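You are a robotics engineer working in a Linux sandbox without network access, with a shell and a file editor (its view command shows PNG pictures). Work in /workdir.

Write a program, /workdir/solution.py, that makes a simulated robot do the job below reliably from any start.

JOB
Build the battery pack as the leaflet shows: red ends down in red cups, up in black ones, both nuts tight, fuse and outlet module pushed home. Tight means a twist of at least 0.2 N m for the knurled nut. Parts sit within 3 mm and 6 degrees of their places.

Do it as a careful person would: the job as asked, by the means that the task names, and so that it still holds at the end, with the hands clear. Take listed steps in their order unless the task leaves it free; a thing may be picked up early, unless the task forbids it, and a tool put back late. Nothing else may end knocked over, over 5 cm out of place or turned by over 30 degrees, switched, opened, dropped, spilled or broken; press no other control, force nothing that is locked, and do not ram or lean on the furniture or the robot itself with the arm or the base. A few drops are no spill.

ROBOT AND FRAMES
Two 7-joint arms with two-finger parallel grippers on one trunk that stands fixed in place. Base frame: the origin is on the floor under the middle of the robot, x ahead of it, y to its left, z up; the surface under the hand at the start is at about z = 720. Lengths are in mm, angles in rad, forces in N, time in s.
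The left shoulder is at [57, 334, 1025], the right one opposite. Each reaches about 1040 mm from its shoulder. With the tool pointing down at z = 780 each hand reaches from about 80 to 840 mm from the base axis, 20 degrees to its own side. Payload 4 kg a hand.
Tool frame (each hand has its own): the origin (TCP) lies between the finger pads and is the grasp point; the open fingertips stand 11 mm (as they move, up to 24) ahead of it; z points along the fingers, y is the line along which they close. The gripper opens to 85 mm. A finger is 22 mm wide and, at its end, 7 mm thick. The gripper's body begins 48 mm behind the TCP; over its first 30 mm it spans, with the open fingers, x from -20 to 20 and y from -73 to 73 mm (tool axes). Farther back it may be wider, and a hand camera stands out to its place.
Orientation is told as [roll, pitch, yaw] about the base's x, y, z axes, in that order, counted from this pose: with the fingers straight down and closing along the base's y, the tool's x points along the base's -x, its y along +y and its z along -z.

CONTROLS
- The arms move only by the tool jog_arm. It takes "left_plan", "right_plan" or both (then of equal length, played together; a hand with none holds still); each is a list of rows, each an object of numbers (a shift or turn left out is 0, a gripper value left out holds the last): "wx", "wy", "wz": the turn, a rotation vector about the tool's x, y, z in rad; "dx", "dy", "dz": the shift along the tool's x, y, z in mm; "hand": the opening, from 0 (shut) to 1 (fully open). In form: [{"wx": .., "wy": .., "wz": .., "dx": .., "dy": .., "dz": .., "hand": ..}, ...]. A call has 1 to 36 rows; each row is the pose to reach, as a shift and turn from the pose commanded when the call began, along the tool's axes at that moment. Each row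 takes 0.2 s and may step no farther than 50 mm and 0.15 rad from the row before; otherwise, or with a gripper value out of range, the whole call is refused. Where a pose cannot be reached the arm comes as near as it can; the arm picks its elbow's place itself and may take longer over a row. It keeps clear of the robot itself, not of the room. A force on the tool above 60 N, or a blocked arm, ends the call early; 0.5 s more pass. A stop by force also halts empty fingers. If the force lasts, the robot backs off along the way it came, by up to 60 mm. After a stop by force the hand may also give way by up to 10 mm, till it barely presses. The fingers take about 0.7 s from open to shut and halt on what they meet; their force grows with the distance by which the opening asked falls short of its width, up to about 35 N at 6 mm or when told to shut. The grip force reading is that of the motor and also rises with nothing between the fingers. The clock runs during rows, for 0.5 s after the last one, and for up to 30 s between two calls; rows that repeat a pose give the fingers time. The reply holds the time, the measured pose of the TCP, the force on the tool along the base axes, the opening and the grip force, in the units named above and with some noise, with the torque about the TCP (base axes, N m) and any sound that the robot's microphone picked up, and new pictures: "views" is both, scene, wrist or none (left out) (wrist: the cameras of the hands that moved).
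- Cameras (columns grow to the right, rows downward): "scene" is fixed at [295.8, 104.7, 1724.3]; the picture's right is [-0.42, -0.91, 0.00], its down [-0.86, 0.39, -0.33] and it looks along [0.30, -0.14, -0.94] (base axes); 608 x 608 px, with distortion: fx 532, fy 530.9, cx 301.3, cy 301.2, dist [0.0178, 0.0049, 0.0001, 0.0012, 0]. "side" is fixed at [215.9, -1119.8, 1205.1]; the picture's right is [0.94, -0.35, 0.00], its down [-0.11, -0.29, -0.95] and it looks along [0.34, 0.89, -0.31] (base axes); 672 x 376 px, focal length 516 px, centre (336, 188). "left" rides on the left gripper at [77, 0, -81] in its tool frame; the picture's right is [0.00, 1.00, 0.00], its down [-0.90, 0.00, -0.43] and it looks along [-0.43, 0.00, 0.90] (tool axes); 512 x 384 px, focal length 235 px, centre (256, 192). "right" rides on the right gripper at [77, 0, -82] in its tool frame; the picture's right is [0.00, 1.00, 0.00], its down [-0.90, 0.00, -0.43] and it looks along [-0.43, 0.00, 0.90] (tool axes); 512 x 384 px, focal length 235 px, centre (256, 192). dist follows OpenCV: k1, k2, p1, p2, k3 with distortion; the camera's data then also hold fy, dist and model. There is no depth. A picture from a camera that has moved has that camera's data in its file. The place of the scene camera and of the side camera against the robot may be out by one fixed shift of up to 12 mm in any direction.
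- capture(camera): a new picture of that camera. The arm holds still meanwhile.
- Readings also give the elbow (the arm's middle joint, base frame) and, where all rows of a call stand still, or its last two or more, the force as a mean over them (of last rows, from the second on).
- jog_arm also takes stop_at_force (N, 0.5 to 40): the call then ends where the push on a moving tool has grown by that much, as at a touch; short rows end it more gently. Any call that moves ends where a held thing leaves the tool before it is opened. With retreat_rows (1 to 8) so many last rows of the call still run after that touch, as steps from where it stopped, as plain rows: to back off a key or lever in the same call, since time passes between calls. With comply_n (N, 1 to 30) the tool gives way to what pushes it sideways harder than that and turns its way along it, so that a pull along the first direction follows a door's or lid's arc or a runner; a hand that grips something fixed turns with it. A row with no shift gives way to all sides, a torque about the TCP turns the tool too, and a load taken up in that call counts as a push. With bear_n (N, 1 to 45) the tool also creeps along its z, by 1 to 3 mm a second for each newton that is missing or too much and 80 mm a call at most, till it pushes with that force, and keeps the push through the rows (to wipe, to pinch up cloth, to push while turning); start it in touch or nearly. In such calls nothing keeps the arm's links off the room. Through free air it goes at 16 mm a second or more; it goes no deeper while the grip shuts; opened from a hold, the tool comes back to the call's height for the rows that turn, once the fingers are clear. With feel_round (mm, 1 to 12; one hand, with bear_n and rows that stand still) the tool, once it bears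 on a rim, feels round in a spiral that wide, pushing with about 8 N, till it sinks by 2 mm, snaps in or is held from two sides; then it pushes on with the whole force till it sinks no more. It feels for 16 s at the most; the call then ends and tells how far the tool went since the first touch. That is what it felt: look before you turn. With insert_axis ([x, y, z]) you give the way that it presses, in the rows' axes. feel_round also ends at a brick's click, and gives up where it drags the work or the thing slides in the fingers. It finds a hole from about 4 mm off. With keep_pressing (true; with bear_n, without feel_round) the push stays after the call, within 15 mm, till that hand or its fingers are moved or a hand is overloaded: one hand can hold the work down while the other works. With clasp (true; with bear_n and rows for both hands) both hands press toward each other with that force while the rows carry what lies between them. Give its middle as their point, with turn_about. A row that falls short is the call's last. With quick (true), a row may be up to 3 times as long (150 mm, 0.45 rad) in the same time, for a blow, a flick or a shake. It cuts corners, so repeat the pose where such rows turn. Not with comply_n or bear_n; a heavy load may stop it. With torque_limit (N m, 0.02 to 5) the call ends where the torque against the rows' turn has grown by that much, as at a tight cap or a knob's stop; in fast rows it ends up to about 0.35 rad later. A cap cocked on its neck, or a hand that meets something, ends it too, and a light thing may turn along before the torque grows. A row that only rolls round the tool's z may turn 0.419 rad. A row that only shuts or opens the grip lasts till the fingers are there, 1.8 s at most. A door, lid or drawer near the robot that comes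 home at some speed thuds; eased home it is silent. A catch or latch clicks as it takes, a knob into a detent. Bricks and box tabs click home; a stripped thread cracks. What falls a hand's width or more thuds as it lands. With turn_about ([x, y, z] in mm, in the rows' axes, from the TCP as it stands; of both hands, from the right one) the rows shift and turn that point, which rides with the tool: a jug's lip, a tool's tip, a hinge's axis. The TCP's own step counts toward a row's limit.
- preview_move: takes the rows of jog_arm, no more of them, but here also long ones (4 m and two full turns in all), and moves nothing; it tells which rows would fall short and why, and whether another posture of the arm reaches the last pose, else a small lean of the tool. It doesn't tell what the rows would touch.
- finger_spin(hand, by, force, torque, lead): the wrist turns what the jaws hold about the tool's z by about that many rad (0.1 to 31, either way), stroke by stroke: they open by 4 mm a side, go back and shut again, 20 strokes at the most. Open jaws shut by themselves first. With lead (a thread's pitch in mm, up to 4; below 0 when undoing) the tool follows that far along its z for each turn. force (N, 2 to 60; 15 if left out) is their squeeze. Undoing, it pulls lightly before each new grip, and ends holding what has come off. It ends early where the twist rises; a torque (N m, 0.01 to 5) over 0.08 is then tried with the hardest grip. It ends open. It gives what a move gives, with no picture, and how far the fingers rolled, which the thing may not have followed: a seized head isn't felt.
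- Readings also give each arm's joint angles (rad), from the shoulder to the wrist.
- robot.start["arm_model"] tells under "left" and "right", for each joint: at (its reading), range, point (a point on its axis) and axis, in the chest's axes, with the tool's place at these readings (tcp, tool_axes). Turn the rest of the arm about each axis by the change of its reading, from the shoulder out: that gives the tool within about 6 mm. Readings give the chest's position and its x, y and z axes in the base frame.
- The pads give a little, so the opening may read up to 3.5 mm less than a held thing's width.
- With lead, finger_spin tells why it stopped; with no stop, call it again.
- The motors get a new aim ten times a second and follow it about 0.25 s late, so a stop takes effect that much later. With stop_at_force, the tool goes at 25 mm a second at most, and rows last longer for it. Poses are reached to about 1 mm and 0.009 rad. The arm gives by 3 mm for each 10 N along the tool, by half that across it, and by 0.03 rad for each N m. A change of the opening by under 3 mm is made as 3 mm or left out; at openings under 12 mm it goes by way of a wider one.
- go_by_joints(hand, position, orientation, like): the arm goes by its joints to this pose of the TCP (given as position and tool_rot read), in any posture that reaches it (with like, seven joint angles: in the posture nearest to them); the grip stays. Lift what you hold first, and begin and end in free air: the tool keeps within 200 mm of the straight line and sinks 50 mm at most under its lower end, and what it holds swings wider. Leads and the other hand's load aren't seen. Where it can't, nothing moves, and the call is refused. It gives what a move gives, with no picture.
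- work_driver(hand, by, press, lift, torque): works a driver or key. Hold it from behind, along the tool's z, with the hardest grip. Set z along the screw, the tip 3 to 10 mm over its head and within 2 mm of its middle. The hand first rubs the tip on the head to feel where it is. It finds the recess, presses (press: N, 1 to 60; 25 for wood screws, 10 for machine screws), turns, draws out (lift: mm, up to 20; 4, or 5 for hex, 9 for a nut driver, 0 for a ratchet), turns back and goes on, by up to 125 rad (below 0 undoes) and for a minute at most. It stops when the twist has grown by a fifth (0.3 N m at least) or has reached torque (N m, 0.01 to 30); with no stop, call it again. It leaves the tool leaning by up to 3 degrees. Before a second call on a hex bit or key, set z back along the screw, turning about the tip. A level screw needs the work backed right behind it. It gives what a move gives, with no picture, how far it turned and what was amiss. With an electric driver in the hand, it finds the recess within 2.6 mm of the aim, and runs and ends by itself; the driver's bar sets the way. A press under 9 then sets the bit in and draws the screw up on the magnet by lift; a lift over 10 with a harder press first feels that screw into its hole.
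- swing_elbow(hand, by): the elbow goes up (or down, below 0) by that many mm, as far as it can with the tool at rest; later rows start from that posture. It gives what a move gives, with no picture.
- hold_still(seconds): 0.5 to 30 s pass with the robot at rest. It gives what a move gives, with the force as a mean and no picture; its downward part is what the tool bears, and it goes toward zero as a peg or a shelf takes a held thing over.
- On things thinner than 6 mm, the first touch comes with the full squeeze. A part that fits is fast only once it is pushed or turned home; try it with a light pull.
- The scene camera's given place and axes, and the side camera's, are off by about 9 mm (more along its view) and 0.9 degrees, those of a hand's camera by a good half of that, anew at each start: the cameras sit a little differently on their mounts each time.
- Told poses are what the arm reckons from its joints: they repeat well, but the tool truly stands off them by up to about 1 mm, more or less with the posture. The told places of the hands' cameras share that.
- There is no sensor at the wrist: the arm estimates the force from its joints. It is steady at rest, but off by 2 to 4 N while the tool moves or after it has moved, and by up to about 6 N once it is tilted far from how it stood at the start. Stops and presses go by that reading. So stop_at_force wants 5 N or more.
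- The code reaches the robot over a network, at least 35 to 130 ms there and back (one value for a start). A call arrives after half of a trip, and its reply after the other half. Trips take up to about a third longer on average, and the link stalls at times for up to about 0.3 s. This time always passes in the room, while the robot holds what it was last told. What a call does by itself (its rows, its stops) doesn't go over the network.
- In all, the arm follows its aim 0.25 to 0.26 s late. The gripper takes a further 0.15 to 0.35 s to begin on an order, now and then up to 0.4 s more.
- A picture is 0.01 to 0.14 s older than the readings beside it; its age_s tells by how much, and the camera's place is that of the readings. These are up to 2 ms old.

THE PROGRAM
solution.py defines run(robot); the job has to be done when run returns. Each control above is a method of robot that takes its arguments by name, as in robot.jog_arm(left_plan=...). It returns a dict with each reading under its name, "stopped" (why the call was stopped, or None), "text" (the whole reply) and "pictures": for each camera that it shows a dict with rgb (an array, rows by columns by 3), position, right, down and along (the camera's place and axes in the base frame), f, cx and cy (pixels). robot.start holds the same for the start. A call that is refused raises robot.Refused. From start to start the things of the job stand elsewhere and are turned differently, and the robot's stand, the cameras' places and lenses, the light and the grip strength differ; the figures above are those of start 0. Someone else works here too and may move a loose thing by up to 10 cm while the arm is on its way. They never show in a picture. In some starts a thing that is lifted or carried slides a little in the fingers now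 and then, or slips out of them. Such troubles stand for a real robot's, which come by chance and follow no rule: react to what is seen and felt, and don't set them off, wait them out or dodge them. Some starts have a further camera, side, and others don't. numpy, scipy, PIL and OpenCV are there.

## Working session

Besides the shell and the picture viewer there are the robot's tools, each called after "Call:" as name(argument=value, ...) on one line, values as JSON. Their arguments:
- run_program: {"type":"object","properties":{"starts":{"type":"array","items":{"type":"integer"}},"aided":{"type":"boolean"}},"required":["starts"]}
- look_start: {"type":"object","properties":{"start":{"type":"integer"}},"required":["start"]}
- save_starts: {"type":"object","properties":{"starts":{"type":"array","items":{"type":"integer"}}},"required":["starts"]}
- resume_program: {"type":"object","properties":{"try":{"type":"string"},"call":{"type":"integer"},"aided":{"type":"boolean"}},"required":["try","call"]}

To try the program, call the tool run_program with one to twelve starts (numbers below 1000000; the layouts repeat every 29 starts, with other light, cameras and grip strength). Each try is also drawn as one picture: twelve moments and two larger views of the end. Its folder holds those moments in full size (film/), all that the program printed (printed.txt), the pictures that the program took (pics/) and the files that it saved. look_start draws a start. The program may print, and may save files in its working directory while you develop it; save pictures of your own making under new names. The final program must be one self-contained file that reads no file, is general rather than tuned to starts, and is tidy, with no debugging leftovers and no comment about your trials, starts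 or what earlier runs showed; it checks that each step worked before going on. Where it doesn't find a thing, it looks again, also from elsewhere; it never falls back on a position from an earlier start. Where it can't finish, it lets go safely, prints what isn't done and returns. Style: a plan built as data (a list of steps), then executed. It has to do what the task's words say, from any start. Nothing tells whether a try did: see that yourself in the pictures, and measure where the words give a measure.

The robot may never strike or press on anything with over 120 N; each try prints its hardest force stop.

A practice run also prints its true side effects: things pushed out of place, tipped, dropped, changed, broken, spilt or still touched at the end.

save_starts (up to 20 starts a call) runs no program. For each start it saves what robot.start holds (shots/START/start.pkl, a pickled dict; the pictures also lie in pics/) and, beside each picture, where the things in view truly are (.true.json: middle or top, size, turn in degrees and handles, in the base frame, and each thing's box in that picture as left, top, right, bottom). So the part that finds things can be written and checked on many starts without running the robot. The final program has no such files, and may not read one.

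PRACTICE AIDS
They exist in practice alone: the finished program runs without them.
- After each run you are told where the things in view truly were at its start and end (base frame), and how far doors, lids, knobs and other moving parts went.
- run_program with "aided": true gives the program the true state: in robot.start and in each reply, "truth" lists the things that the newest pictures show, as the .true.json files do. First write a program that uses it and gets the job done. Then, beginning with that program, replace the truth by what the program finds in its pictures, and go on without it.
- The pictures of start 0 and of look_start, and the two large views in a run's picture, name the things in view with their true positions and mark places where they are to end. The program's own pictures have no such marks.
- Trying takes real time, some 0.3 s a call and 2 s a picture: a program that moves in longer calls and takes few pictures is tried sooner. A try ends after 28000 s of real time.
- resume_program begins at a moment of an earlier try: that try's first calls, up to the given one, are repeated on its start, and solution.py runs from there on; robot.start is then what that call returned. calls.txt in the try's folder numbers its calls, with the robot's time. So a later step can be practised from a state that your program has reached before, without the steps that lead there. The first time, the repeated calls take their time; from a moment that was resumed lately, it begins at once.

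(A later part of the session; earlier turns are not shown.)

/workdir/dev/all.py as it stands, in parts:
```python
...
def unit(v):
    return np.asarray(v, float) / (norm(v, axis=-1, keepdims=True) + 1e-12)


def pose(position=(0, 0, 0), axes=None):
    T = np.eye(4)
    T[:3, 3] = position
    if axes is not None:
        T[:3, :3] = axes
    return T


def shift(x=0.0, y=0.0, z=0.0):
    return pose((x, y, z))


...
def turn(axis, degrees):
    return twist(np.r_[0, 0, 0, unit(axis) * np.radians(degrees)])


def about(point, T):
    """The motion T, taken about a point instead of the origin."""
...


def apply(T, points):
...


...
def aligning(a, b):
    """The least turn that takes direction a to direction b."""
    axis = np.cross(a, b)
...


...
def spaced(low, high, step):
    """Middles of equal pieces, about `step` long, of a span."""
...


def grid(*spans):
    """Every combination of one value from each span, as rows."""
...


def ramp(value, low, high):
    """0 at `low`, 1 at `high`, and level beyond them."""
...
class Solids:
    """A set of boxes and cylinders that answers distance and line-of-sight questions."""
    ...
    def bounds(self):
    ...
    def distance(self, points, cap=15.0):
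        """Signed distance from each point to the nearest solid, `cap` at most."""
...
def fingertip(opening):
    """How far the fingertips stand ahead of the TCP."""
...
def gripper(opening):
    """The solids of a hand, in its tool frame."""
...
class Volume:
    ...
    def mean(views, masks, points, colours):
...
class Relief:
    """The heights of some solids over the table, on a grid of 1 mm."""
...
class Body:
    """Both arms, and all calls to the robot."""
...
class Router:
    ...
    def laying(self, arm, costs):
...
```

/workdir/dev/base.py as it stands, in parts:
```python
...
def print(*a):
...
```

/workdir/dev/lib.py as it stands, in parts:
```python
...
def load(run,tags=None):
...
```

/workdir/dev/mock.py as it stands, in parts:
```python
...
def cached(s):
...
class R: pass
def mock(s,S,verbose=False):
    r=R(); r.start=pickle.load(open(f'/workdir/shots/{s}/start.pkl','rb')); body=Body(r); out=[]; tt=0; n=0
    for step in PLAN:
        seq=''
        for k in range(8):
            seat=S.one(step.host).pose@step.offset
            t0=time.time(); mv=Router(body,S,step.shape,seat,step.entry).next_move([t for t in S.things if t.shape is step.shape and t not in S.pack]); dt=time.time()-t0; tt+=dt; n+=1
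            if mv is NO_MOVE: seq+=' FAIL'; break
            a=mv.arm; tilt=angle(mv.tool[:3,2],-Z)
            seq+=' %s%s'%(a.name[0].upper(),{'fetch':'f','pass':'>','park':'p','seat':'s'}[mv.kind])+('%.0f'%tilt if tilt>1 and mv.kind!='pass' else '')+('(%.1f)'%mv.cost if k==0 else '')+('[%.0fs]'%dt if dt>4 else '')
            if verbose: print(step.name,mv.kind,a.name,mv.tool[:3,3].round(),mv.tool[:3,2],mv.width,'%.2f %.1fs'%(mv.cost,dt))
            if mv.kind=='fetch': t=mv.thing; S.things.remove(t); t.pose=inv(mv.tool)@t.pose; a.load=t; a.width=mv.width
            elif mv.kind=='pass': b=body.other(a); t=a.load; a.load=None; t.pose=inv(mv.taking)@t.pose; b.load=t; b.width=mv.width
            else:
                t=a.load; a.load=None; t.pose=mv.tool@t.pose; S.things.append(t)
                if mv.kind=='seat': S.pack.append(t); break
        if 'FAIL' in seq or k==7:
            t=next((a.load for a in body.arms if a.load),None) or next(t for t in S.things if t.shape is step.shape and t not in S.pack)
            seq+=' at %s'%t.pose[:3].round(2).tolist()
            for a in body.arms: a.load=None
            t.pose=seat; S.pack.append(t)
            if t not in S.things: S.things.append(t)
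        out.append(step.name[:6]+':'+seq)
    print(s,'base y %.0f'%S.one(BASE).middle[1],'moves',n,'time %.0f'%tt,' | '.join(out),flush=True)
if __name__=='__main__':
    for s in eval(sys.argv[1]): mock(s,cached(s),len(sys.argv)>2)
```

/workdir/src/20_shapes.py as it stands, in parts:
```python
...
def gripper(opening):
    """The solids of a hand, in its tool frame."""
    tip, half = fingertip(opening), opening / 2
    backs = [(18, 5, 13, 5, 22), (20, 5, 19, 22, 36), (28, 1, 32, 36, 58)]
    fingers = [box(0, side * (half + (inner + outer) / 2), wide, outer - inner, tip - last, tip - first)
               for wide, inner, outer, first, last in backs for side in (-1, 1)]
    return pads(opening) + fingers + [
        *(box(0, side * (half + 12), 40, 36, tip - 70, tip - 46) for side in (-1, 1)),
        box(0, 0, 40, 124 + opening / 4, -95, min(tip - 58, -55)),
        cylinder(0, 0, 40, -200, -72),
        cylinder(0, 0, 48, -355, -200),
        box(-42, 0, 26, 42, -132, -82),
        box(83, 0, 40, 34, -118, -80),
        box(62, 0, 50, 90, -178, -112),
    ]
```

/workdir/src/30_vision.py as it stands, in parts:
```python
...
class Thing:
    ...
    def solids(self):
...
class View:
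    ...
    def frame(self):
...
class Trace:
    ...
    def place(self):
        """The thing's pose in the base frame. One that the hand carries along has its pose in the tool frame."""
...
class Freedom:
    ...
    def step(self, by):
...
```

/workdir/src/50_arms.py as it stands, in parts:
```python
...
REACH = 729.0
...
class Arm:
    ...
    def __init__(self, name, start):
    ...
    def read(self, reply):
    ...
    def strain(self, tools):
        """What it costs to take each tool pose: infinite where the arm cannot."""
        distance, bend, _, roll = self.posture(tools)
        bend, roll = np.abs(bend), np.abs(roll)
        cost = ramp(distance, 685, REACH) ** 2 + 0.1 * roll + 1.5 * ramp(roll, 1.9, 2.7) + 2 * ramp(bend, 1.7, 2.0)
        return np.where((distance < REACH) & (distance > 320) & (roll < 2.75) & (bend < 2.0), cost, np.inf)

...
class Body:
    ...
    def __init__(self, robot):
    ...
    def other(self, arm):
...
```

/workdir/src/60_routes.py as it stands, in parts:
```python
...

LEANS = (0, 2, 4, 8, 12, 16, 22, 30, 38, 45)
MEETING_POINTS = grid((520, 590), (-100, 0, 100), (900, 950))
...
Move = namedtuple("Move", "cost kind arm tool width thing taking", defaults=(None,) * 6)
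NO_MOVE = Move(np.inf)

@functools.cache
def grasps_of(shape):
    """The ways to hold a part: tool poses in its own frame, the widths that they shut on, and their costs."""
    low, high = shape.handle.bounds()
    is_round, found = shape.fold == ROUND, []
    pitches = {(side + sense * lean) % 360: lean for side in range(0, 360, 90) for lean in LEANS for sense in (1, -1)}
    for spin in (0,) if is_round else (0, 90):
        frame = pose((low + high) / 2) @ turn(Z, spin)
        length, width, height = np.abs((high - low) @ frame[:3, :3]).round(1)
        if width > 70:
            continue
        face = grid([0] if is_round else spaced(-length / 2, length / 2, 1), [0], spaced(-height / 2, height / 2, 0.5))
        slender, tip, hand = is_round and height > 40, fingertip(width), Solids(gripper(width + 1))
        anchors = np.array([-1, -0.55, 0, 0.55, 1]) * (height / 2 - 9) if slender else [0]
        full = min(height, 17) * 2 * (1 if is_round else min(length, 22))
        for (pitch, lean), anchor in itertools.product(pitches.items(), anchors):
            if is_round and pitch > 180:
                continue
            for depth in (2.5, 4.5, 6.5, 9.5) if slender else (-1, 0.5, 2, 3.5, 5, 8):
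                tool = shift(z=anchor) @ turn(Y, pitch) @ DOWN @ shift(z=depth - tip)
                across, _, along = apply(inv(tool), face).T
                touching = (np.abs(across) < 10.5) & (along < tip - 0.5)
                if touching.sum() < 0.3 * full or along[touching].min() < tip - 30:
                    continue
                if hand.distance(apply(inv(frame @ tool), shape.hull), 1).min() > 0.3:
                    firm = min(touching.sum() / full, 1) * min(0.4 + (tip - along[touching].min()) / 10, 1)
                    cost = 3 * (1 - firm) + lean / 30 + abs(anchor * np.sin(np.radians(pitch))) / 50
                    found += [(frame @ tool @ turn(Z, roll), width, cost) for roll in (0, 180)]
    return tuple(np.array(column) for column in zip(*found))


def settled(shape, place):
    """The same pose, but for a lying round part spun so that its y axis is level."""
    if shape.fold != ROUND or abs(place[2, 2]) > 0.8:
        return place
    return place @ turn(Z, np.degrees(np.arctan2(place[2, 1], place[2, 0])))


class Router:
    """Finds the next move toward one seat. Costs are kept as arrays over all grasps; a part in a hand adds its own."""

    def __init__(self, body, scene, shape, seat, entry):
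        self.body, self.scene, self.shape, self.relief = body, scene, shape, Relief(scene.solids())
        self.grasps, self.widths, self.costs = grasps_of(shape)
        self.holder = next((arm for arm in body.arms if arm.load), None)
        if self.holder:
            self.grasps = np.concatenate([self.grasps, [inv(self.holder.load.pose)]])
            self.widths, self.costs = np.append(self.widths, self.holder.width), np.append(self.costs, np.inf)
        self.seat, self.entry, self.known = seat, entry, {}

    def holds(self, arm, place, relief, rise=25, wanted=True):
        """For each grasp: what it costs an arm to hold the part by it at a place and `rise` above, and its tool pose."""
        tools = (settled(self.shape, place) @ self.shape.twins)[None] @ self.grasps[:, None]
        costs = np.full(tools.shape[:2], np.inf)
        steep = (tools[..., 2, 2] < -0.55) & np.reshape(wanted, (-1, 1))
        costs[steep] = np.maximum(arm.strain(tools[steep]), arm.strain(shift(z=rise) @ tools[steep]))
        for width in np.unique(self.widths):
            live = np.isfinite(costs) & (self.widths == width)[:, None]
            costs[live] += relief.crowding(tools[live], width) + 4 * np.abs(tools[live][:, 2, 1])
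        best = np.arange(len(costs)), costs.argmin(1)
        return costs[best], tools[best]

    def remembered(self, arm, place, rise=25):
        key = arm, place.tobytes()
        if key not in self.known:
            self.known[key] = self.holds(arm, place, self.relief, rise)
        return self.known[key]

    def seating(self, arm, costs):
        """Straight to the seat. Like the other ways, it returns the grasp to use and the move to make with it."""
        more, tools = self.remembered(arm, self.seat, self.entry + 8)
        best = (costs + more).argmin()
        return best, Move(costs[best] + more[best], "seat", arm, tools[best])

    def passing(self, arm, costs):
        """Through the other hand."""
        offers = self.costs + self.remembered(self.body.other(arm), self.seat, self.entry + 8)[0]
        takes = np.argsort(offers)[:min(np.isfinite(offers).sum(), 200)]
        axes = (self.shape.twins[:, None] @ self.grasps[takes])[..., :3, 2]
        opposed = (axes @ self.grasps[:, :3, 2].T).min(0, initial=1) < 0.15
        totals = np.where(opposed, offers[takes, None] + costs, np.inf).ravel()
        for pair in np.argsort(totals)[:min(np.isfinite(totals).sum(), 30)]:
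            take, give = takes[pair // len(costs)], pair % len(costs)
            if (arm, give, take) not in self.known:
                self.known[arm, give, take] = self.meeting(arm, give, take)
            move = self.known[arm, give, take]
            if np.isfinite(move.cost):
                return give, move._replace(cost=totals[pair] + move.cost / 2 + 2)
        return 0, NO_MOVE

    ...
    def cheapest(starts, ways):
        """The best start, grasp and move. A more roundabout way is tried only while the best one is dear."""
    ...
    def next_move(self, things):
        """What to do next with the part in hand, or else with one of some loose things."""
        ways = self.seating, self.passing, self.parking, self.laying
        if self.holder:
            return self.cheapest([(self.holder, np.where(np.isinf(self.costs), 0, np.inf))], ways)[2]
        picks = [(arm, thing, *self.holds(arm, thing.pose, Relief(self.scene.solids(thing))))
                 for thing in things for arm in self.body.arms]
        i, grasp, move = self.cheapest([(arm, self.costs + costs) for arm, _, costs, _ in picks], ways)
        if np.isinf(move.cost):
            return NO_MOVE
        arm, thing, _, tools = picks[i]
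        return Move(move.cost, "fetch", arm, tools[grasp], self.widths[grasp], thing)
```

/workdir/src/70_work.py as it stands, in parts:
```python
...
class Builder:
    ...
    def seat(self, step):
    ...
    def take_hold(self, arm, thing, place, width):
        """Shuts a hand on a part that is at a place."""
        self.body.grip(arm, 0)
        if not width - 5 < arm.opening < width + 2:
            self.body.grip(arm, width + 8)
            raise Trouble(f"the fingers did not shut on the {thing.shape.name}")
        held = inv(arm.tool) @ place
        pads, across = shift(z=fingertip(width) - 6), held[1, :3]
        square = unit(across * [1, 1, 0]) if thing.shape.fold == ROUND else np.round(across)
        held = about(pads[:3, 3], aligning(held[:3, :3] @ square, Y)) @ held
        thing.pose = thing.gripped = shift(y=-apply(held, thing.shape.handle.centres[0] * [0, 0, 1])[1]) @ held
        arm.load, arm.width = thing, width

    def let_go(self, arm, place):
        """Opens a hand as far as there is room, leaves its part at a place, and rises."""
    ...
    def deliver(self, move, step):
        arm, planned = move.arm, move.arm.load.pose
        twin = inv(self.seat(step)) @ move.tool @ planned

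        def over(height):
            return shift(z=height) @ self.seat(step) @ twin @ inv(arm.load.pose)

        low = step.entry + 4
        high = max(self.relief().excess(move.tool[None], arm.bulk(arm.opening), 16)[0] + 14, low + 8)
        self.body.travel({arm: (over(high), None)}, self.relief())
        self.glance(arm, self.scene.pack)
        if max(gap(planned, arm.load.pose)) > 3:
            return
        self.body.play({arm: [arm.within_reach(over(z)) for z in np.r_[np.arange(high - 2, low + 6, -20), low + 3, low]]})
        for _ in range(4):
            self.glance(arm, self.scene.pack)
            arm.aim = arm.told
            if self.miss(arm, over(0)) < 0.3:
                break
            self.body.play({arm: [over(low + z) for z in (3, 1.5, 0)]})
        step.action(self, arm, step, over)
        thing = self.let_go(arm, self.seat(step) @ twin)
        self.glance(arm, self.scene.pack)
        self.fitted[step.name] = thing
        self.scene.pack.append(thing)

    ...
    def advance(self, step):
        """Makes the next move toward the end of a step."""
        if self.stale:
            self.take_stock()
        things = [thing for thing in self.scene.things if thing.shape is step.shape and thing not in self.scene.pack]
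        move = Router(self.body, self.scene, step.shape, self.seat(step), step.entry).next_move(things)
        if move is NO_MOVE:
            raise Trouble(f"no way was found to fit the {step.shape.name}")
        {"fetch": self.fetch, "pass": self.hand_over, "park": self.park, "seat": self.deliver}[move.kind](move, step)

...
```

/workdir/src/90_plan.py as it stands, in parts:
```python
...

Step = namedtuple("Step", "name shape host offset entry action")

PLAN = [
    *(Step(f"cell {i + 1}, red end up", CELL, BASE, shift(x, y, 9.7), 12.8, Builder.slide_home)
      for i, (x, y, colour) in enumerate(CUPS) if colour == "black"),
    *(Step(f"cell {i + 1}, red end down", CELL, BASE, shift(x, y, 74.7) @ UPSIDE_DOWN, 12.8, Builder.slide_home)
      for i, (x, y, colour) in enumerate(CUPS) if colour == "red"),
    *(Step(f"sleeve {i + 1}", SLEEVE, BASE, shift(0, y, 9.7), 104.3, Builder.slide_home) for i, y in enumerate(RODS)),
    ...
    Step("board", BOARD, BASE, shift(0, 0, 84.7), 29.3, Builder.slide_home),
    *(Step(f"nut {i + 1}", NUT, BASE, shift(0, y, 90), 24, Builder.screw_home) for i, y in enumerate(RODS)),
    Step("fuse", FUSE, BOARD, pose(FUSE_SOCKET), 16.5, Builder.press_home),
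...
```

```bash
cd /workdir; python - <<'E'
p='src/60_routes.py'; s=open(p).read()
s=s.replace("(-1, 0.5, 2, 3.5, 5, 8)","(-2.3, -1, 0.5, 2, 3.5, 5, 8)").replace("0.3 * full","0.2 * full")
s=s.replace('''                    firm = min(touching.sum() / full, 1) * min(0.4 + (tip - along[touching].min()) / 10, 1)
                    cost = 3 * (1 - firm) + lean / 30 + abs(anchor * np.sin(np.radians(pitch))) / 50
''','''                    bite = tip - along[touching].min()
                    firm = min(touching.sum() / full, 1) * min(0.4 + bite / 10, 1)
                    cost = 3 * (1 - firm) + lean / 25 + abs(anchor * np.sin(np.radians(pitch))) / 50 + ramp(bite, 19, 45)
''')
s=s.replace('''    def __init__(self, body, scene, shape, seat, entry):
        self.body, self.scene, self.shape, self.relief = body, scene, shape, Relief(scene.solids())
        self.grasps, self.widths, self.costs = grasps_of(shape)
''','''    def __init__(self, body, scene, step, seat):
        self.body, self.scene, self.shape, self.relief = body, scene, step.shape, Relief(scene.solids())
        self.grasps, self.widths, self.costs = grasps_of(step.shape)
''')
s=s.replace('''        self.seat, self.entry, self.known = seat, entry, {}
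''','''        self.known, self.endings = {}, {}
        for arm in body.arms:
            costs, tools = self.holds(arm, seat, self.relief, step.entry + 5)
            lean = np.degrees(np.arccos(np.clip(-tools[:, 2, 2], -1, 1)))
            self.endings[arm] = np.where(lean < step.most_lean, costs + 3 * (lean / step.most_lean) ** 2, np.inf), tools
''')
s=s.replace(''', rise=25, wanted=True):''',''', rise=25):''').replace('''(tools[..., 2, 2] < -0.55) & np.reshape(wanted, (-1, 1))''','''tools[..., 2, 2] < -0.55''')
s=s.replace('''place, rise=25):
        key = arm, place.tobytes()
        if key not in self.known:
            self.known[key] = self.holds(arm, place, self.relief, rise)''','''place):
        key = arm, place.tobytes()
        if key not in self.known:
            self.known[key] = self.holds(arm, place, self.relief)''')
s=s.replace("self.remembered(arm, self.seat, self.entry + 8)","self.endings[arm]").replace("self.remembered(self.body.other(arm), self.seat, self.entry + 8)","self.endings[self.body.other(arm)]")
open(p,'w').write(s)
p='src/70_work.py'; s=open(p).read()
s=s.replace("Router(self.body, self.scene, step.shape, self.seat(step), step.entry)","Router(self.body, self.scene, step, self.seat(step))")
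s=s.replace("self.let_go(arm, self.seat(step) @ twin)","self.let_go(arm, self.seat(step))")
open(p,'w').write(s)
p='src/90_plan.py'; s=open(p).read()
s=s.replace('"name shape host offset entry action")','"name shape host offset entry action most_lean", defaults=(90,))').replace("Builder.screw_home)","Builder.screw_home, 4.5)")
open(p,'w').write(s)
p='src/20_shapes.py'; s=open(p).read()
s=s.replace("box(0, side * (half + 12), 40, 36, tip - 70, tip - 46)","box(0, side * (half + 15), 40, 30, tip - 70, tip - 46)")
open(p,'w').write(s)
p='src/50_arms.py'; s=open(p).read()
s=s.replace("cost = ramp(distance, 685, REACH) ** 2","cost = 0.6 * ramp(distance, 695, REACH) ** 2")
open(p,'w').write(s)
p='dev/mock.py'; s=open(p).read()
s=s.replace("Router(body,S,step.shape,seat,step.entry)","Router(body,S,step,seat)").replace("S.pack.append(t); break","S.pack.append(t); t.pose=seat; break")
open(p,'w').write(s)
E
cd dev; (python mock.py "(0,1,2,3,4,8)" > o1.txt 2>&1 &  sleep 3; python mock.py "(9,13,14,16,17,21)" > o2.txt 2>&1; wait); cat o1.txt o2.txt
```

```text
0 base y -40 moves 48 time 44 cell 1: Rf16(1.0) Rs16 | cell 2: Rf8(0.4) Rs8 | cell 5: Lf16(0.9) Ls16 | cell 6: Lf8(0.5) Ls8 | cell 3: Lf(2.9) L> Rs12 | cell 4: Lf(4.2) L> Rs2 | cell 7: Lf12(3.3) L> Rs2 | cell 8: Lf16(5.1) L> Rs | sleeve: Lf8(1.3) Ls8 | sleeve: Rf52(2.9) Rs52 | holder: Rf12(1.0) Rs12 | red li: Rf16(2.8) Rs16 | black : Rf(1.1) Rs | blue l: Rf2(1.6) Rs2 | board: Rf4(1.4) Rs4 | nut 1: Lf2(1.6) Ls2 | nut 2: Rf(0.5) Rs | fuse: Rf8(34.0) Rp8 Rf Rp Rf[4s] Rp Rf Rp at [[-0.0, 0.38, -0.92, 518.18], [-0.0, -0.92, -0.38, -79.58], [-1.0, 0.0, 0.0, 739.6]] | outlet: Rf4(0.8) Rs4
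1 base y -90 moves 50 time 33 cell 1: Rf12(0.8) Rs12 | cell 2: Rf2(0.2) Rs2 | cell 5: Rf8(0.5) Rs8 | cell 6: Lf12(0.9) Ls12 | cell 3: Lf16(3.5) L> Rs8 | cell 4: Lf(3.9) L> Rs | cell 7: Lf12(3.1) L> Rs2 | cell 8: Lf22(4.9) L> Rs | sleeve: Lf12(1.5) Ls12 | sleeve: Rf22(2.0) Rs22 | holder: Rf2(0.7) Rs2 | red li: Rf8(3.1) Rs8 | black : Rf(1.1) Rs | blue l: Rf(1.6) Rs | board: Rf(1.1) Rs | nut 1: Rf(33.0) Rp Rf Rp Rf Rp Rf Rp at [[0.97, -0.26, -0.0, 520.94], [0.26, 0.97, -0.0, -109.84], [0.0, 0.0, 1.0, 732.0]] | nut 2: Rf(0.4) Rs | fuse: FAIL at [[-0.0, 0.57, -0.82, 853.99], [-0.0, -0.82, -0.57, -378.26], [-1.0, 0.0, 0.0, 727.6]] | outlet: Rf38(8.6)[5s] Rp38 Lf L> Rs
2 base y -40 moves 48 time 43 cell 1: Rf16(1.0) Rs16 | cell 2: Rf4(0.4) Rs4 | cell 5: Rf12(0.7) Rs12 | cell 6: Lf8(0.6) Ls8 | cell 3: Lf(2.9) L> Rs12 | cell 4: Lf(4.1) L> Rs4 | cell 7: Lf12(3.3) L> Rs2 | cell 8: Rf22(5.6) R> Ls12 | sleeve: Lf8(1.3) Ls8 | sleeve: Rf8(1.2) Rs8 | holder: Rf12(1.0) Rs12 | red li: Rf16(2.8) Rs16 | black : Rf(1.4) Rs | blue l: Rf8(2.1) Rs8 | board: Rf4(1.5) Rs4 | nut 1: Lf4(3.1) Ls4 | nut 2: FAIL at [[1.0, -0.0, -0.0, 789.87], [0.0, 1.0, -0.0, -131.98], [0.0, 0.0, 1.0, 732.0]] | fuse: Rf(33.8) Rp Rf[4s] Rp Rf[4s] Rp Rf Rp at [[0.0, -0.38, 0.92, 521.1], [0.0, 0.92, 0.38, -78.97], [-1.0, -0.0, 0.0, 739.6]] | outlet: Rf30(6.1) R> Ls22
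3 base y -140 moves 47 time 24 cell 1: Rf2(0.6) Rs2 | cell 2: Rf(0.1) Rs | cell 5: Rf8(0.6) Rs8 | cell 6: Rf12(0.7) Rs12 | cell 3: Lf(2.5) L> Rs2 | cell 4: Lf(3.8) L> Rs | cell 7: Lf22(5.0) L> Rs16 | cell 8: Lf45(7.0) L> Rs | sleeve: Rf8(1.4) Rs8 | sleeve: Rf16(1.6) Rs16 | holder: Rf(0.4) Rs | red li: Rf(2.2) Rs | black : Rf(1.4) Rs | blue l: Rf4(2.1) Rs4 | board: Rf(0.9) Rs | nut 1: Rf2(1.8) Rs2 | nut 2: Rf12(4.3) Rp12 Rf Rs | fuse: Rf(33.7) Rp Lf4 L> Rs | outlet: Rf(0.3) Rs
4 base y -90 moves 45 time 16 cell 1: Rf12(0.8) Rs12 | cell 2: Rf2(0.2) Rs2 | cell 5: Rf4(0.3) Rs4 | cell 6: Lf12(0.9) Ls12 | cell 3: Lf(2.7) L> Rs8 | cell 4: Lf16(4.6) L> Rs | cell 7: Lf22(3.6) L> Rs2 | cell 8: Lf16(5.7) L> Rs8 | sleeve: Lf12(1.5) Ls12 | sleeve: Rf(0.9) Rs | holder: Rf(0.6) Rs | red li: Rf8(6.5) Rp8 Rf4 Rs4 | black : Rf(1.2) Rs | blue l: Rf(1.4) Rs | board: Rf(1.1) Rs | nut 1: Rf4(3.4) Rs4 | nut 2: Rf(0.4) Rs | fuse: Lf4(8.1) L> Rs4 | outlet: Rf(0.4) Rs
8 base y -90 moves 55 time 45 cell 1: Rf12(0.8) Rs12 | cell 2: Rf2(0.2) Rs2 | cell 5: Rf12(0.9) Rs12 | cell 6: Lf16(0.9) Ls16 | cell 3: Lf(2.8) L> Rs8 | cell 4: Lf(3.9) L> Rs | cell 7: Lf(2.4) L> Rs2 | cell 8: Lf16(4.9) L> Rs | sleeve: Lf12(1.5) Ls12 | sleeve: Lf(3.1) L> Rs | holder: Rf(0.7) Rs | red li: Rf8(2.2) Rs8 | black : Rf4(2.3) Rs4 | blue l: Rf8(1.9) Rs8 | board: Rf(1.1) Rs | nut 1: Rf(33.0) Rp Rf Rp Rf Rp Rf Rp at [[0.97, -0.26, -0.0, 520.43], [0.26, 0.97, 0.0, -110.98], [0.0, 0.0, 1.0, 732.0]] | nut 2: Rf(0.4) Rs | fuse: Rf2(34.1) Rp2 Rf2 Rp2 Rf2 Rp2 Rf2 Rp2 at [[-0.0, 0.38, -0.92, 599.21], [-0.0, -0.92, -0.38, -91.19], [-1.0, -0.0, 0.0, 739.6]] | outlet: Rf(0.5) Rs
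9 base y -140 moves 43 time 20 cell 1: Rf(0.6) Rs | cell 2: Rf8(0.6) Rs8 | cell 5: Rf22(1.4) Rs22 | cell 6: Lf16(1.3) Ls16 | cell 3: Lf16(3.2) L> Rs2 | cell 4: Lf8(4.4) L> Rs | cell 7: Lf30(3.5) L> Rs | cell 8: Lf52(6.3) L> Rs | sleeve: Rf8(1.4) Rs8 | sleeve: Rf16(1.6) Rs16 | holder: Rf(0.4) Rs | red li: Rf(1.3) Rs | black : Rf(1.4) Rs | blue l: Rf(1.2) Rs | board: Rf(0.9) Rs | nut 1: Rf2(1.3) Rs2 | nut 2: Rf(0.4) Rs | fuse: Lf8(4.5) L> Rs | outlet: Rf(0.2) Rs
13 base y 10 moves 43 time 17 cell 1: Lf4(0.7) Ls4 | cell 2: Lf(0.2) Ls | cell 5: Lf12(0.7) Ls12 | cell 6: Lf4(0.3) Ls4 | cell 3: Lf(3.2) L> Rs16 | cell 4: Lf(4.3) L> Rs8 | cell 7: Rf30(4.6) R> Ls16 | cell 8: Lf16(5.9) L> Rs8 | sleeve: Lf4(1.1) Ls4 | sleeve: Rf12(1.4) Rs12 | holder: Lf16(1.2) Ls16 | red li: Rf22(3.7) Rs22 | black : Rf8(2.2) Rs8 | blue l: Rf16(2.9) Rs16 | board: Rf16(2.1) Rs16 | nut 1: Lf(0.8) Ls | nut 2: Rf(1.0) Rs | fuse: Rf(33.7) R> Ls12 | outlet: Rf16(1.7) Rs16
14 base y -91 moves 44 time 19 cell 1: Rf12(0.8) Rs12 | cell 2: Rf4(0.3) Rs4 | cell 5: Rf12(0.8) Rs12 | cell 6: Lf12(0.9) Ls12 | cell 3: Lf(2.7) L> Rs8 | cell 4: Lf(3.8) L> Rs | cell 7: Lf(2.4) L> Rs2 | cell 8: Lf22(5.1) L> Rs | sleeve: Lf16(1.6) Ls16 | sleeve: Lf(3.1) L> Rs | holder: Rf(0.7) Rs | red li: Rf8(2.1) Rs8 | black : Rf(1.2) Rs | blue l: Rf4(1.6) Rs4 | board: Rf(1.1) Rs | nut 1: Rf4(3.3) Rs4 | nut 2: Rf(0.4) Rs | fuse: Lf8(8.4) L> Rs4 | outlet: Rf(0.4) Rs
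16 base y -190 moves 45 time 25 cell 1: Rf(0.3) Rs | cell 2: Rf2(0.2) Rs2 | cell 5: Rf(0.1) Rs | cell 6: Rf2(0.1) Rs2 | cell 3: Lf(2.3) L> Rs | cell 4: Lf12(4.5) L> Rs | cell 7: Lf38(3.9) L> Rs | cell 8: Lf22(4.9) L> Rs | sleeve: Rf4(1.2) Rs4 | sleeve: Rf(0.8) Rs | holder: Rf(0.4) Rs | red li: Rf(1.7) Rs | black : Rf4(2.1) Rs4 | blue l: Rf8(1.8) Rs8 | board: Rf(0.9) Rs | nut 1: Rf(0.7) Rs | nut 2: Rf(0.4) Rs | fuse: Rf4(7.5) Rp4 Lf L> Rs | outlet: Rf(0.2) Rs
17 base y -90 moves 42 time 14 cell 1: Rf12(0.8) Rs12 | cell 2: Rf2(0.2) Rs2 | cell 5: Rf4(0.3) Rs4 | cell 6: Lf12(0.9) Ls12 | cell 3: Lf16(3.4) L> Rs8 | cell 4: Lf(3.9) L> Rs | cell 7: Lf12(2.6) L> Rs2 | cell 8: Lf30(5.5) L> Rs | sleeve: Lf12(1.5) Ls12 | sleeve: Lf(3.1) L> Rs | holder: Rf(0.7) Rs | red li: Rf4(2.1) Rs4 | black : Rf(1.2) Rs | blue l: Rf(1.1) Rs | board: Rf(1.1) Rs | nut 1: Rf4(3.4) Rs4 | nut 2: Rf(1.1) Rs | fuse: FAIL at [[0.0, -0.98, 0.2, 850.73], [0.0, 0.2, 0.98, -421.13], [-1.0, -0.0, 0.0, 727.6]] | outlet: Rf(0.4) Rs
21 base y -91 moves 45 time 15 cell 1: Rf12(0.8) Rs12 | cell 2: Rf2(0.2) Rs2 | cell 5: Rf8(0.6) Rs8 | cell 6: Lf12(0.9) Ls12 | cell 3: Lf12(3.4) L> Rs8 | cell 4: Lf(3.9) L> Rs | cell 7: Lf(2.4) L> Rs2 | cell 8: Rf27(7.9) R> Ls30 | sleeve: Lf12(1.5) Ls12 | sleeve: Rf4(1.0) Rs4 | holder: Rf(0.7) Rs | red li: Rf4(2.1) Rs4 | black : Rf(1.3) Rs | blue l: Rf4(6.6) Rp4 Rf Rs | board: Rf(1.1) Rs | nut 1: Rf4(3.3) Rs4 | nut 2: Rf45(8.3) Rp45 Rf Rs | fuse: FAIL at [[0.0, -0.97, 0.23, 567.59], [0.0, 0.23, 0.97, -287.59], [-1.0, 0.0, 0.0, 739.6]] | outlet: Rf(0.4) Rs
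```

```bash
cd /workdir; python - <<'E'
p='src/60_routes.py'; s=open(p).read()
s=s.replace("(-2.3, -1,","(-2.7, -1,").replace("LEANS = (0, 2, 4, 8,","LEANS = (0, 2, 4, 6, 8,")
a=s.index("        picks = [(arm, thing, *self.holds")
s=s[:a]+'''        best = NO_MOVE
        for skews in ([(0, 0)], [(0, 20), (0, -20), (13, 0), (13, 20), (13, -20)]):
            picks = [self.pick(arm, thing, *skew) for thing in things for arm in self.body.arms for skew in skews]
            i, grasp, move = self.cheapest([(arm, costs) for arm, _, costs, _ in picks], ways)
            if move.cost < best.cost:
                arm, thing, _, tools = picks[i]
                best = Move(move.cost, "fetch", arm, tools[grasp], self.widths[grasp], thing)
            if best.cost < np.inf:
                break
        return best

    def pick(self, arm, thing, tip, yaw):
        """The costs and tool poses of picking a thing up; with a tip or a yaw, the fingers are to turn it so far."""
        skew = about(thing.middle, turn(np.cross(thing.middle - arm.shoulder, Z), tip) @ turn(Z, yaw))
        costs, tools = self.holds(arm, skew @ thing.pose, Relief(self.scene.solids(thing)))
        return arm, thing, self.costs + costs + tip / 10 + abs(yaw) / 20, tools
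'''
open(p,'w').write(s)
p='src/90_plan.py'; s=open(p).read()
s=s.replace("screw_home, 4.5)","screw_home, 7)")
open(p,'w').write(s)
p='dev/mock.py'; s=open(p).read()
s=s.replace("t.pose=inv(mv.tool)@t.pose; a.load=t;","t.pose=squared(t.shape,inv(mv.tool)@t.pose,mv.width); a.load=t;")
s=s.replace("    for step in PLAN:\n        seq=''","    for step in PLAN:\n        if only and not any(o in step.name for o in only):\n            t=next(t for t in S.things if t.shape is step.shape and t not in S.pack); t.pose=S.one(step.host).pose@step.offset; S.pack.append(t); continue\n        seq=''").replace("verbose=False)","verbose=False,only=None)").replace("len(sys.argv)>2)","'v' in sys.argv,[a for a in sys.argv[2:] if a!='v'])")
open(p,'w').write(s)
p='src/70_work.py'; s=open(p).read()
a=s.index("        held = inv(arm.tool) @ place"); b=s.index("        arm.load, arm.width = thing, width")
s=s[:a]+"        thing.pose = thing.gripped = squared(thing.shape, inv(arm.tool) @ place, width)\n"+s[b:]
open(p,'w').write(s)
p='src/60_routes.py'; s=open(p).read()
s=s.replace('''class Router:''','''def squared(shape, held, width):
    """The pose in the tool frame that a part takes when the pads shut on it."""
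    across = unit(held[1, :3] * [1, 1, 0]) if shape.fold == ROUND else np.round(held[1, :3])
    held = about(fingertip(width) * Z, aligning(held[:3, :3] @ across, Y)) @ held
    return shift(y=-apply(held, shape.handle.centres[0])[1]) @ held


class Router:''')
open(p,'w').write(s)
E
cd dev; (python mock.py "(0,1,2,3,4,8)" nut fuse outlet > o1.txt 2>&1 &  python mock.py "(9,13,14,16,17,21)" nut fuse outlet > o2.txt 2>&1; wait); cat o1.txt o2.txt
```

```text
0 base y -40 moves 8 time 2 nut 1: Lf2(1.3) Ls2 | nut 2: Rf(0.5) Rs | fuse: Rf45(5.0) Rs45 | outlet: Rf4(0.8) Rs4
1 base y -90 moves 8 time 6 nut 1: Rf6(3.0) Rs6 | nut 2: Rf(0.4) Rs | fuse: FAIL at [[-0.0, 0.57, -0.82, 853.99], [-0.0, -0.82, -0.57, -378.26], [-1.0, 0.0, 0.0, 727.6]] | outlet: Rf38(8.6)[5s] R> Ls38
2 base y -40 moves 11 time 9 nut 1: Lf4(1.8) Ls4 | nut 2: Rf6(5.1) Rs6 | fuse: Rf(8.8) Rp Rf45 Rs45 | outlet: Rf30(6.1) R> Ls22
3 base y -140 moves 10 time 2 nut 1: Rf2(1.5) Rs2 | nut 2: Rf12(4.3) Rp12 Rf Rs | fuse: Rf45(6.5) Rs45 | outlet: Rf(0.3) Rs
4 base y -90 moves 8 time 2 nut 1: Rf4(2.1) Rs4 | nut 2: Rf(0.4) Rs | fuse: Lf45(5.1) Ls45 | outlet: Rf(0.4) Rs
8 base y -90 moves 8 time 2 nut 1: Rf6(3.0) Rs6 | nut 2: Rf(0.4) Rs | fuse: Lf45(5.1) Ls45 | outlet: Rf(0.5) Rs
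9 base y -140 moves 9 time 2 nut 1: Rf2(1.0) Rs2 | nut 2: Rf(0.4) Rs | fuse: Lf8(4.5) L> Rs | outlet: Rf(0.2) Rs
13 base y 10 moves 8 time 2 nut 1: Lf(0.8) Ls | nut 2: Rf(1.0) Rs | fuse: Rf45(5.1) Rs45 | outlet: Rf16(1.7) Rs16
14 base y -91 moves 9 time 7 nut 1: Rf4(2.0) Rs4 | nut 2: Rf(0.4) Rs | fuse: Lf4(9.7)[5s] L> Rs4 | outlet: Rf(0.4) Rs
16 base y -190 moves 11 time 7 nut 1: Rf(0.7) Rs | nut 2: Rf(0.4) Rs | fuse: Rf4(7.5) Rp4 Lf L> Rs | outlet: Rf(0.2) Rs
17 base y -90 moves 7 time 1 nut 1: Rf4(2.1) Rs4 | nut 2: Rf(1.1) Rs | fuse: FAIL at [[0.0, -0.98, 0.2, 850.73], [0.0, 0.2, 0.98, -421.13], [-1.0, -0.0, 0.0, 727.6]] | outlet: Rf(0.4) Rs
21 base y -91 moves 12 time 10 nut 1: Rf4(2.0) Rs4 | nut 2: Rf45(8.3) Rp45 Rf Rs | fuse: Rf2(11.6)[4s] Rp2 Rf45 Rs45 | outlet: Rf(0.4) Rs
```

```bash
cd /workdir/dev; cat > t15.py <<'E'
from mock import *
for s in (1,17):
    S=cached(s); r=R(); r.start=pickle.load(open(f'/workdir/shots/{s}/start.pkl','rb')); body=Body(r)
    t=S.one(FUSE); step=PLAN[-2]; ro=Router(body,S,step,S.one(BOARD).pose@step.offset); a=body.arms[1]
    print(S.mat.pose[:3].round(2), [f.frame[:3,3] for f in S.fixtures[12:14]])
    for sk in [(0,0),(0, 20), (0, -20), (13, 0), (13, 20), (13, -20),(-13,0)]:
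        _,_,c,tools=ro.pick(a,t,*sk); i=c.argmin(); print(sk,np.isfinite(c).sum(),c[i],tools[i][:3,2],tools[i][:3,3],ro.widths[i], ro.laying(a,c)[1].cost)
E
python t15.py
```

```text
[[  1.     0.    -0.   660.95]
 [ -0.     1.    -0.   -89.9 ]
 [  0.     0.     1.   720.  ]] [array([909.79, -38.71, 720.75]), array([915.14, -38.94, 731.49])]
(0, 0) 0 inf [ 0.82  0.57 -0.  ] [ 826.16 -397.6   727.6 ] 21.2 inf
(0, 20) 0 inf [ 0.58  0.82 -0.  ] [ 834.76 -406.26  727.6 ] 21.2 inf
(0, -20) 0 inf [ 0.97  0.26 -0.  ] [ 821.04 -386.52  727.6 ] 21.2 inf
(13, 0) 0 inf [0.8  0.57 0.18] [ 826.87 -397.64  721.39] 21.2 inf
(13, 20) 0 inf [0.56 0.82 0.12] [ 835.23 -406.28  723.44] 21.2 inf
(13, -20) 0 inf [0.94 0.26 0.21] [ 821.9  -386.57  720.09] 21.2 inf
(-13, 0) 0 inf [ 0.8   0.57 -0.18] [ 826.87 -397.64  733.81] 21.2 inf
[[  1.     0.    -0.   660.3 ]
 [ -0.     1.    -0.   -90.38]
 [  0.     0.     1.   720.  ]] [array([ 907.25, -148.54,  720.8 ]), array([ 912.54, -148.93,  731.56])]
(0, 0) 0 inf [-0.2  -0.98 -0.  ] [ 857.58 -387.94  727.6 ] 21.2 inf
(0, 20) 0 inf [ 0.15 -0.99 -0.  ] [ 845.38 -387.59  727.6 ] 21.2 inf
(0, -20) 0 inf [-0.52 -0.85 -0.  ] [ 868.92 -392.44  727.6 ] 21.2 inf
(13, 0) 0 inf [-0.2  -0.98 -0.02] [ 857.5  -387.93  728.29] 21.2 inf
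(13, 20) 0 inf [ 0.14 -0.99  0.06] [ 845.61 -387.62  725.55] 21.2 inf
(13, -20) 0 inf [-0.51 -0.85 -0.1 ] [ 868.54 -392.4   730.94] 21.2 inf
(-13, 0) 0 inf [-0.2  -0.98  0.02] [ 857.5  -387.93  726.91] 21.2 inf
```

```bash
cd /workdir; python - <<'E'
p='src/60_routes.py'; s=open(p).read()
a=s.index("@functools.cache\ndef grasps_of"); b=s.index("def settled")
s=s[:a]+'''def pinches(shape):
    """The pairs of faces by which a part can be pinched: a frame between them (y across), their size, and a cost."""
    low, high = shape.handle.bounds()
    middle, (length, width, height) = pose((low + high) / 2), high - low
    if shape.fold == ROUND:
        yield middle, (1, width, height), 0
    else:
        yield middle, (length, width, height), 0
        yield middle @ turn(Z, 90), (width, length, height), 0
    ends = np.outer([shape.low[2] + 0.3, shape.high[2] - 0.3], Z)
    if len(shape.rests) > 1 and shape.body.distance(ends).max() < 0:
        yield pose(ends.mean(0)) @ turn(X, 90), (5, shape.high[2] - shape.low[2], 5), 2.5


@functools.cache
def grasps_of(shape):
    """The ways to hold a part: tool poses in its own frame, the widths that they shut on, and their costs."""
    is_round, found = shape.fold == ROUND, []
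    pitches = {(side + sense * lean) % 360: lean for side in range(0, 360, 90) for lean in LEANS for sense in (1, -1)}
    for frame, (length, width, height), price in pinches(shape):
        if width > 70:
            continue
        face = grid(spaced(-length / 2, length / 2, 1), [0], spaced(-height / 2, height / 2, 0.5))
        full, tip, hand = min(length, 22) * min(height, 17) * 2, fingertip(width), Solids(gripper(width + 1))
        if is_round and height > 40:
            places = grid(np.array([-1, -0.55, 0, 0.55, 1]) * (height / 2 - 9), [0], [2.5, 4.5, 6.5, 9.5])
        else:
            places = grid([0], [0] if is_round else [-9, -4.5, 0, 4.5, 9], [-2.7, -1, 0.5, 2, 3.5, 5, 8])
        for (pitch, lean), (anchor, offset, depth) in itertools.product(pitches.items(), places):
            if is_round and pitch > (8 if price else 180):
                continue
            tool = shift(z=anchor) @ turn(Y, pitch) @ DOWN @ shift(offset, 0, depth - tip)
            across, _, along = apply(inv(tool), face).T
            touching = (np.abs(across) < 10.5) & (along < tip - 0.5)
            bite = tip - along[touching].min(initial=tip)
            if touching.sum() < (0.8 if price else 0.2) * full or bite > 30:
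                continue
            if hand.distance(apply(inv(frame @ tool), shape.hull), 1).min() > 0.3:
                firm = min(touching.sum() / full, 1) * min(0.4 + bite / 10, 1)
                lever = abs(anchor * np.sin(np.radians(pitch))) / 50 + abs(offset) / 12
                cost = price + 3 * (1 - firm) + lean / 25 + lever + ramp(bite, 19, 45)
                found += [(frame @ tool @ turn(Z, roll), round(width, 1), cost) for roll in (0, 180)]
    return tuple(np.array(column) for column in zip(*found))


'''+s[b:]
a=s.index("def squared"); b=s.index("class Router")
s=s[:a]+'''def squared(shape, held, width):
    """The pose in the tool frame that a part takes when the pads shut on it."""
    endwise = abs(held[1, 2]) > 0.7
    across = unit(held[1, :3] * [1, 1, 0]) if shape.fold == ROUND and not endwise else np.round(held[1, :3])
    held = about(fingertip(width) * Z, aligning(held[:3, :3] @ across, Y)) @ held
    return shift(y=-apply(held, shape.middle if endwise else shape.handle.centres[0])[1]) @ held


'''+s[b:]
open(p,'w').write(s)
E
cd dev; python t14.py | head -10; python mock.py "(1,17,21,2)" nut fuse outlet link
```

```text
holder 3020 [59.] 0.7s [0.14 0.98 2.23]
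board 988 [36.] 2.8s [0.54 1.4  2.6 ]
cell 1308 [18. 65.] 0.2s [0.   0.39 1.12]
red link 9476 [24. 56.] 1.1s [0.14 0.97 2.27]
blue link 8996 [51. 56.] 1.1s [0.13 0.77 1.89]
black link 9476 [24. 56.] 1.1s [0.14 0.97 2.27]
fuse 13488 [15.2 21.2 30.5] 1.6s [0.03 1.53 2.91]
sleeve 1340 [16. 55.] 0.1s [0.   0.36 1.07]
nut 538 [15. 26.] 0.1s [0.   0.38 1.6 ]
outlet 11152 [29.5 35.7] 1.5s [0.   0.96 2.17]
1 base y -90 moves 19 time 40 red li: Rf8(3.1) Rs8 | black : Rf(1.1) Rs | blue l: Rf(1.5) Rs | nut 1: Rf6(3.0) Rs6 | nut 2: Rf(0.4) Rs | fuse: Rf22(12.9)[10s] Rp22[6s] Lf45 Ls45 | outlet: Rf38(8.6)[10s] Rp38[8s] Lf L> Rs
17 base y -90 moves 15 time 3 red li: Rf6(2.1) Rs6 | black : Rf(1.2) Rs | blue l: Rf(1.1) Rs | nut 1: Rf4(2.1) Rs4 | nut 2: Rf(1.1) Rs | fuse: Rf16(7.8) R> Ls12 | outlet: Rf(0.4) Rs
21 base y -91 moves 17 time 5 red li: Rf6(2.0) Rs6 | black : Rf(1.3) Rs | blue l: Rf38(6.4) Rs38 | nut 1: Rf4(2.0) Rs4 | nut 2: Rf45(8.3) Rp45 Rf Rs | fuse: Rf(7.2) R> Ls16 | outlet: Rf(0.4) Rs
2 base y -40 moves 16 time 13 red li: Rf16(2.8) Rs16 | black : Rf(1.4) Rs | blue l: Rf8(2.1) Rs8 | nut 1: Lf4(1.8) Ls4 | nut 2: Rf6(5.1) Rs6 | fuse: Lf8(9.7)[10s] L> Rs12 | outlet: Rf30(6.1) R> Ls22
```

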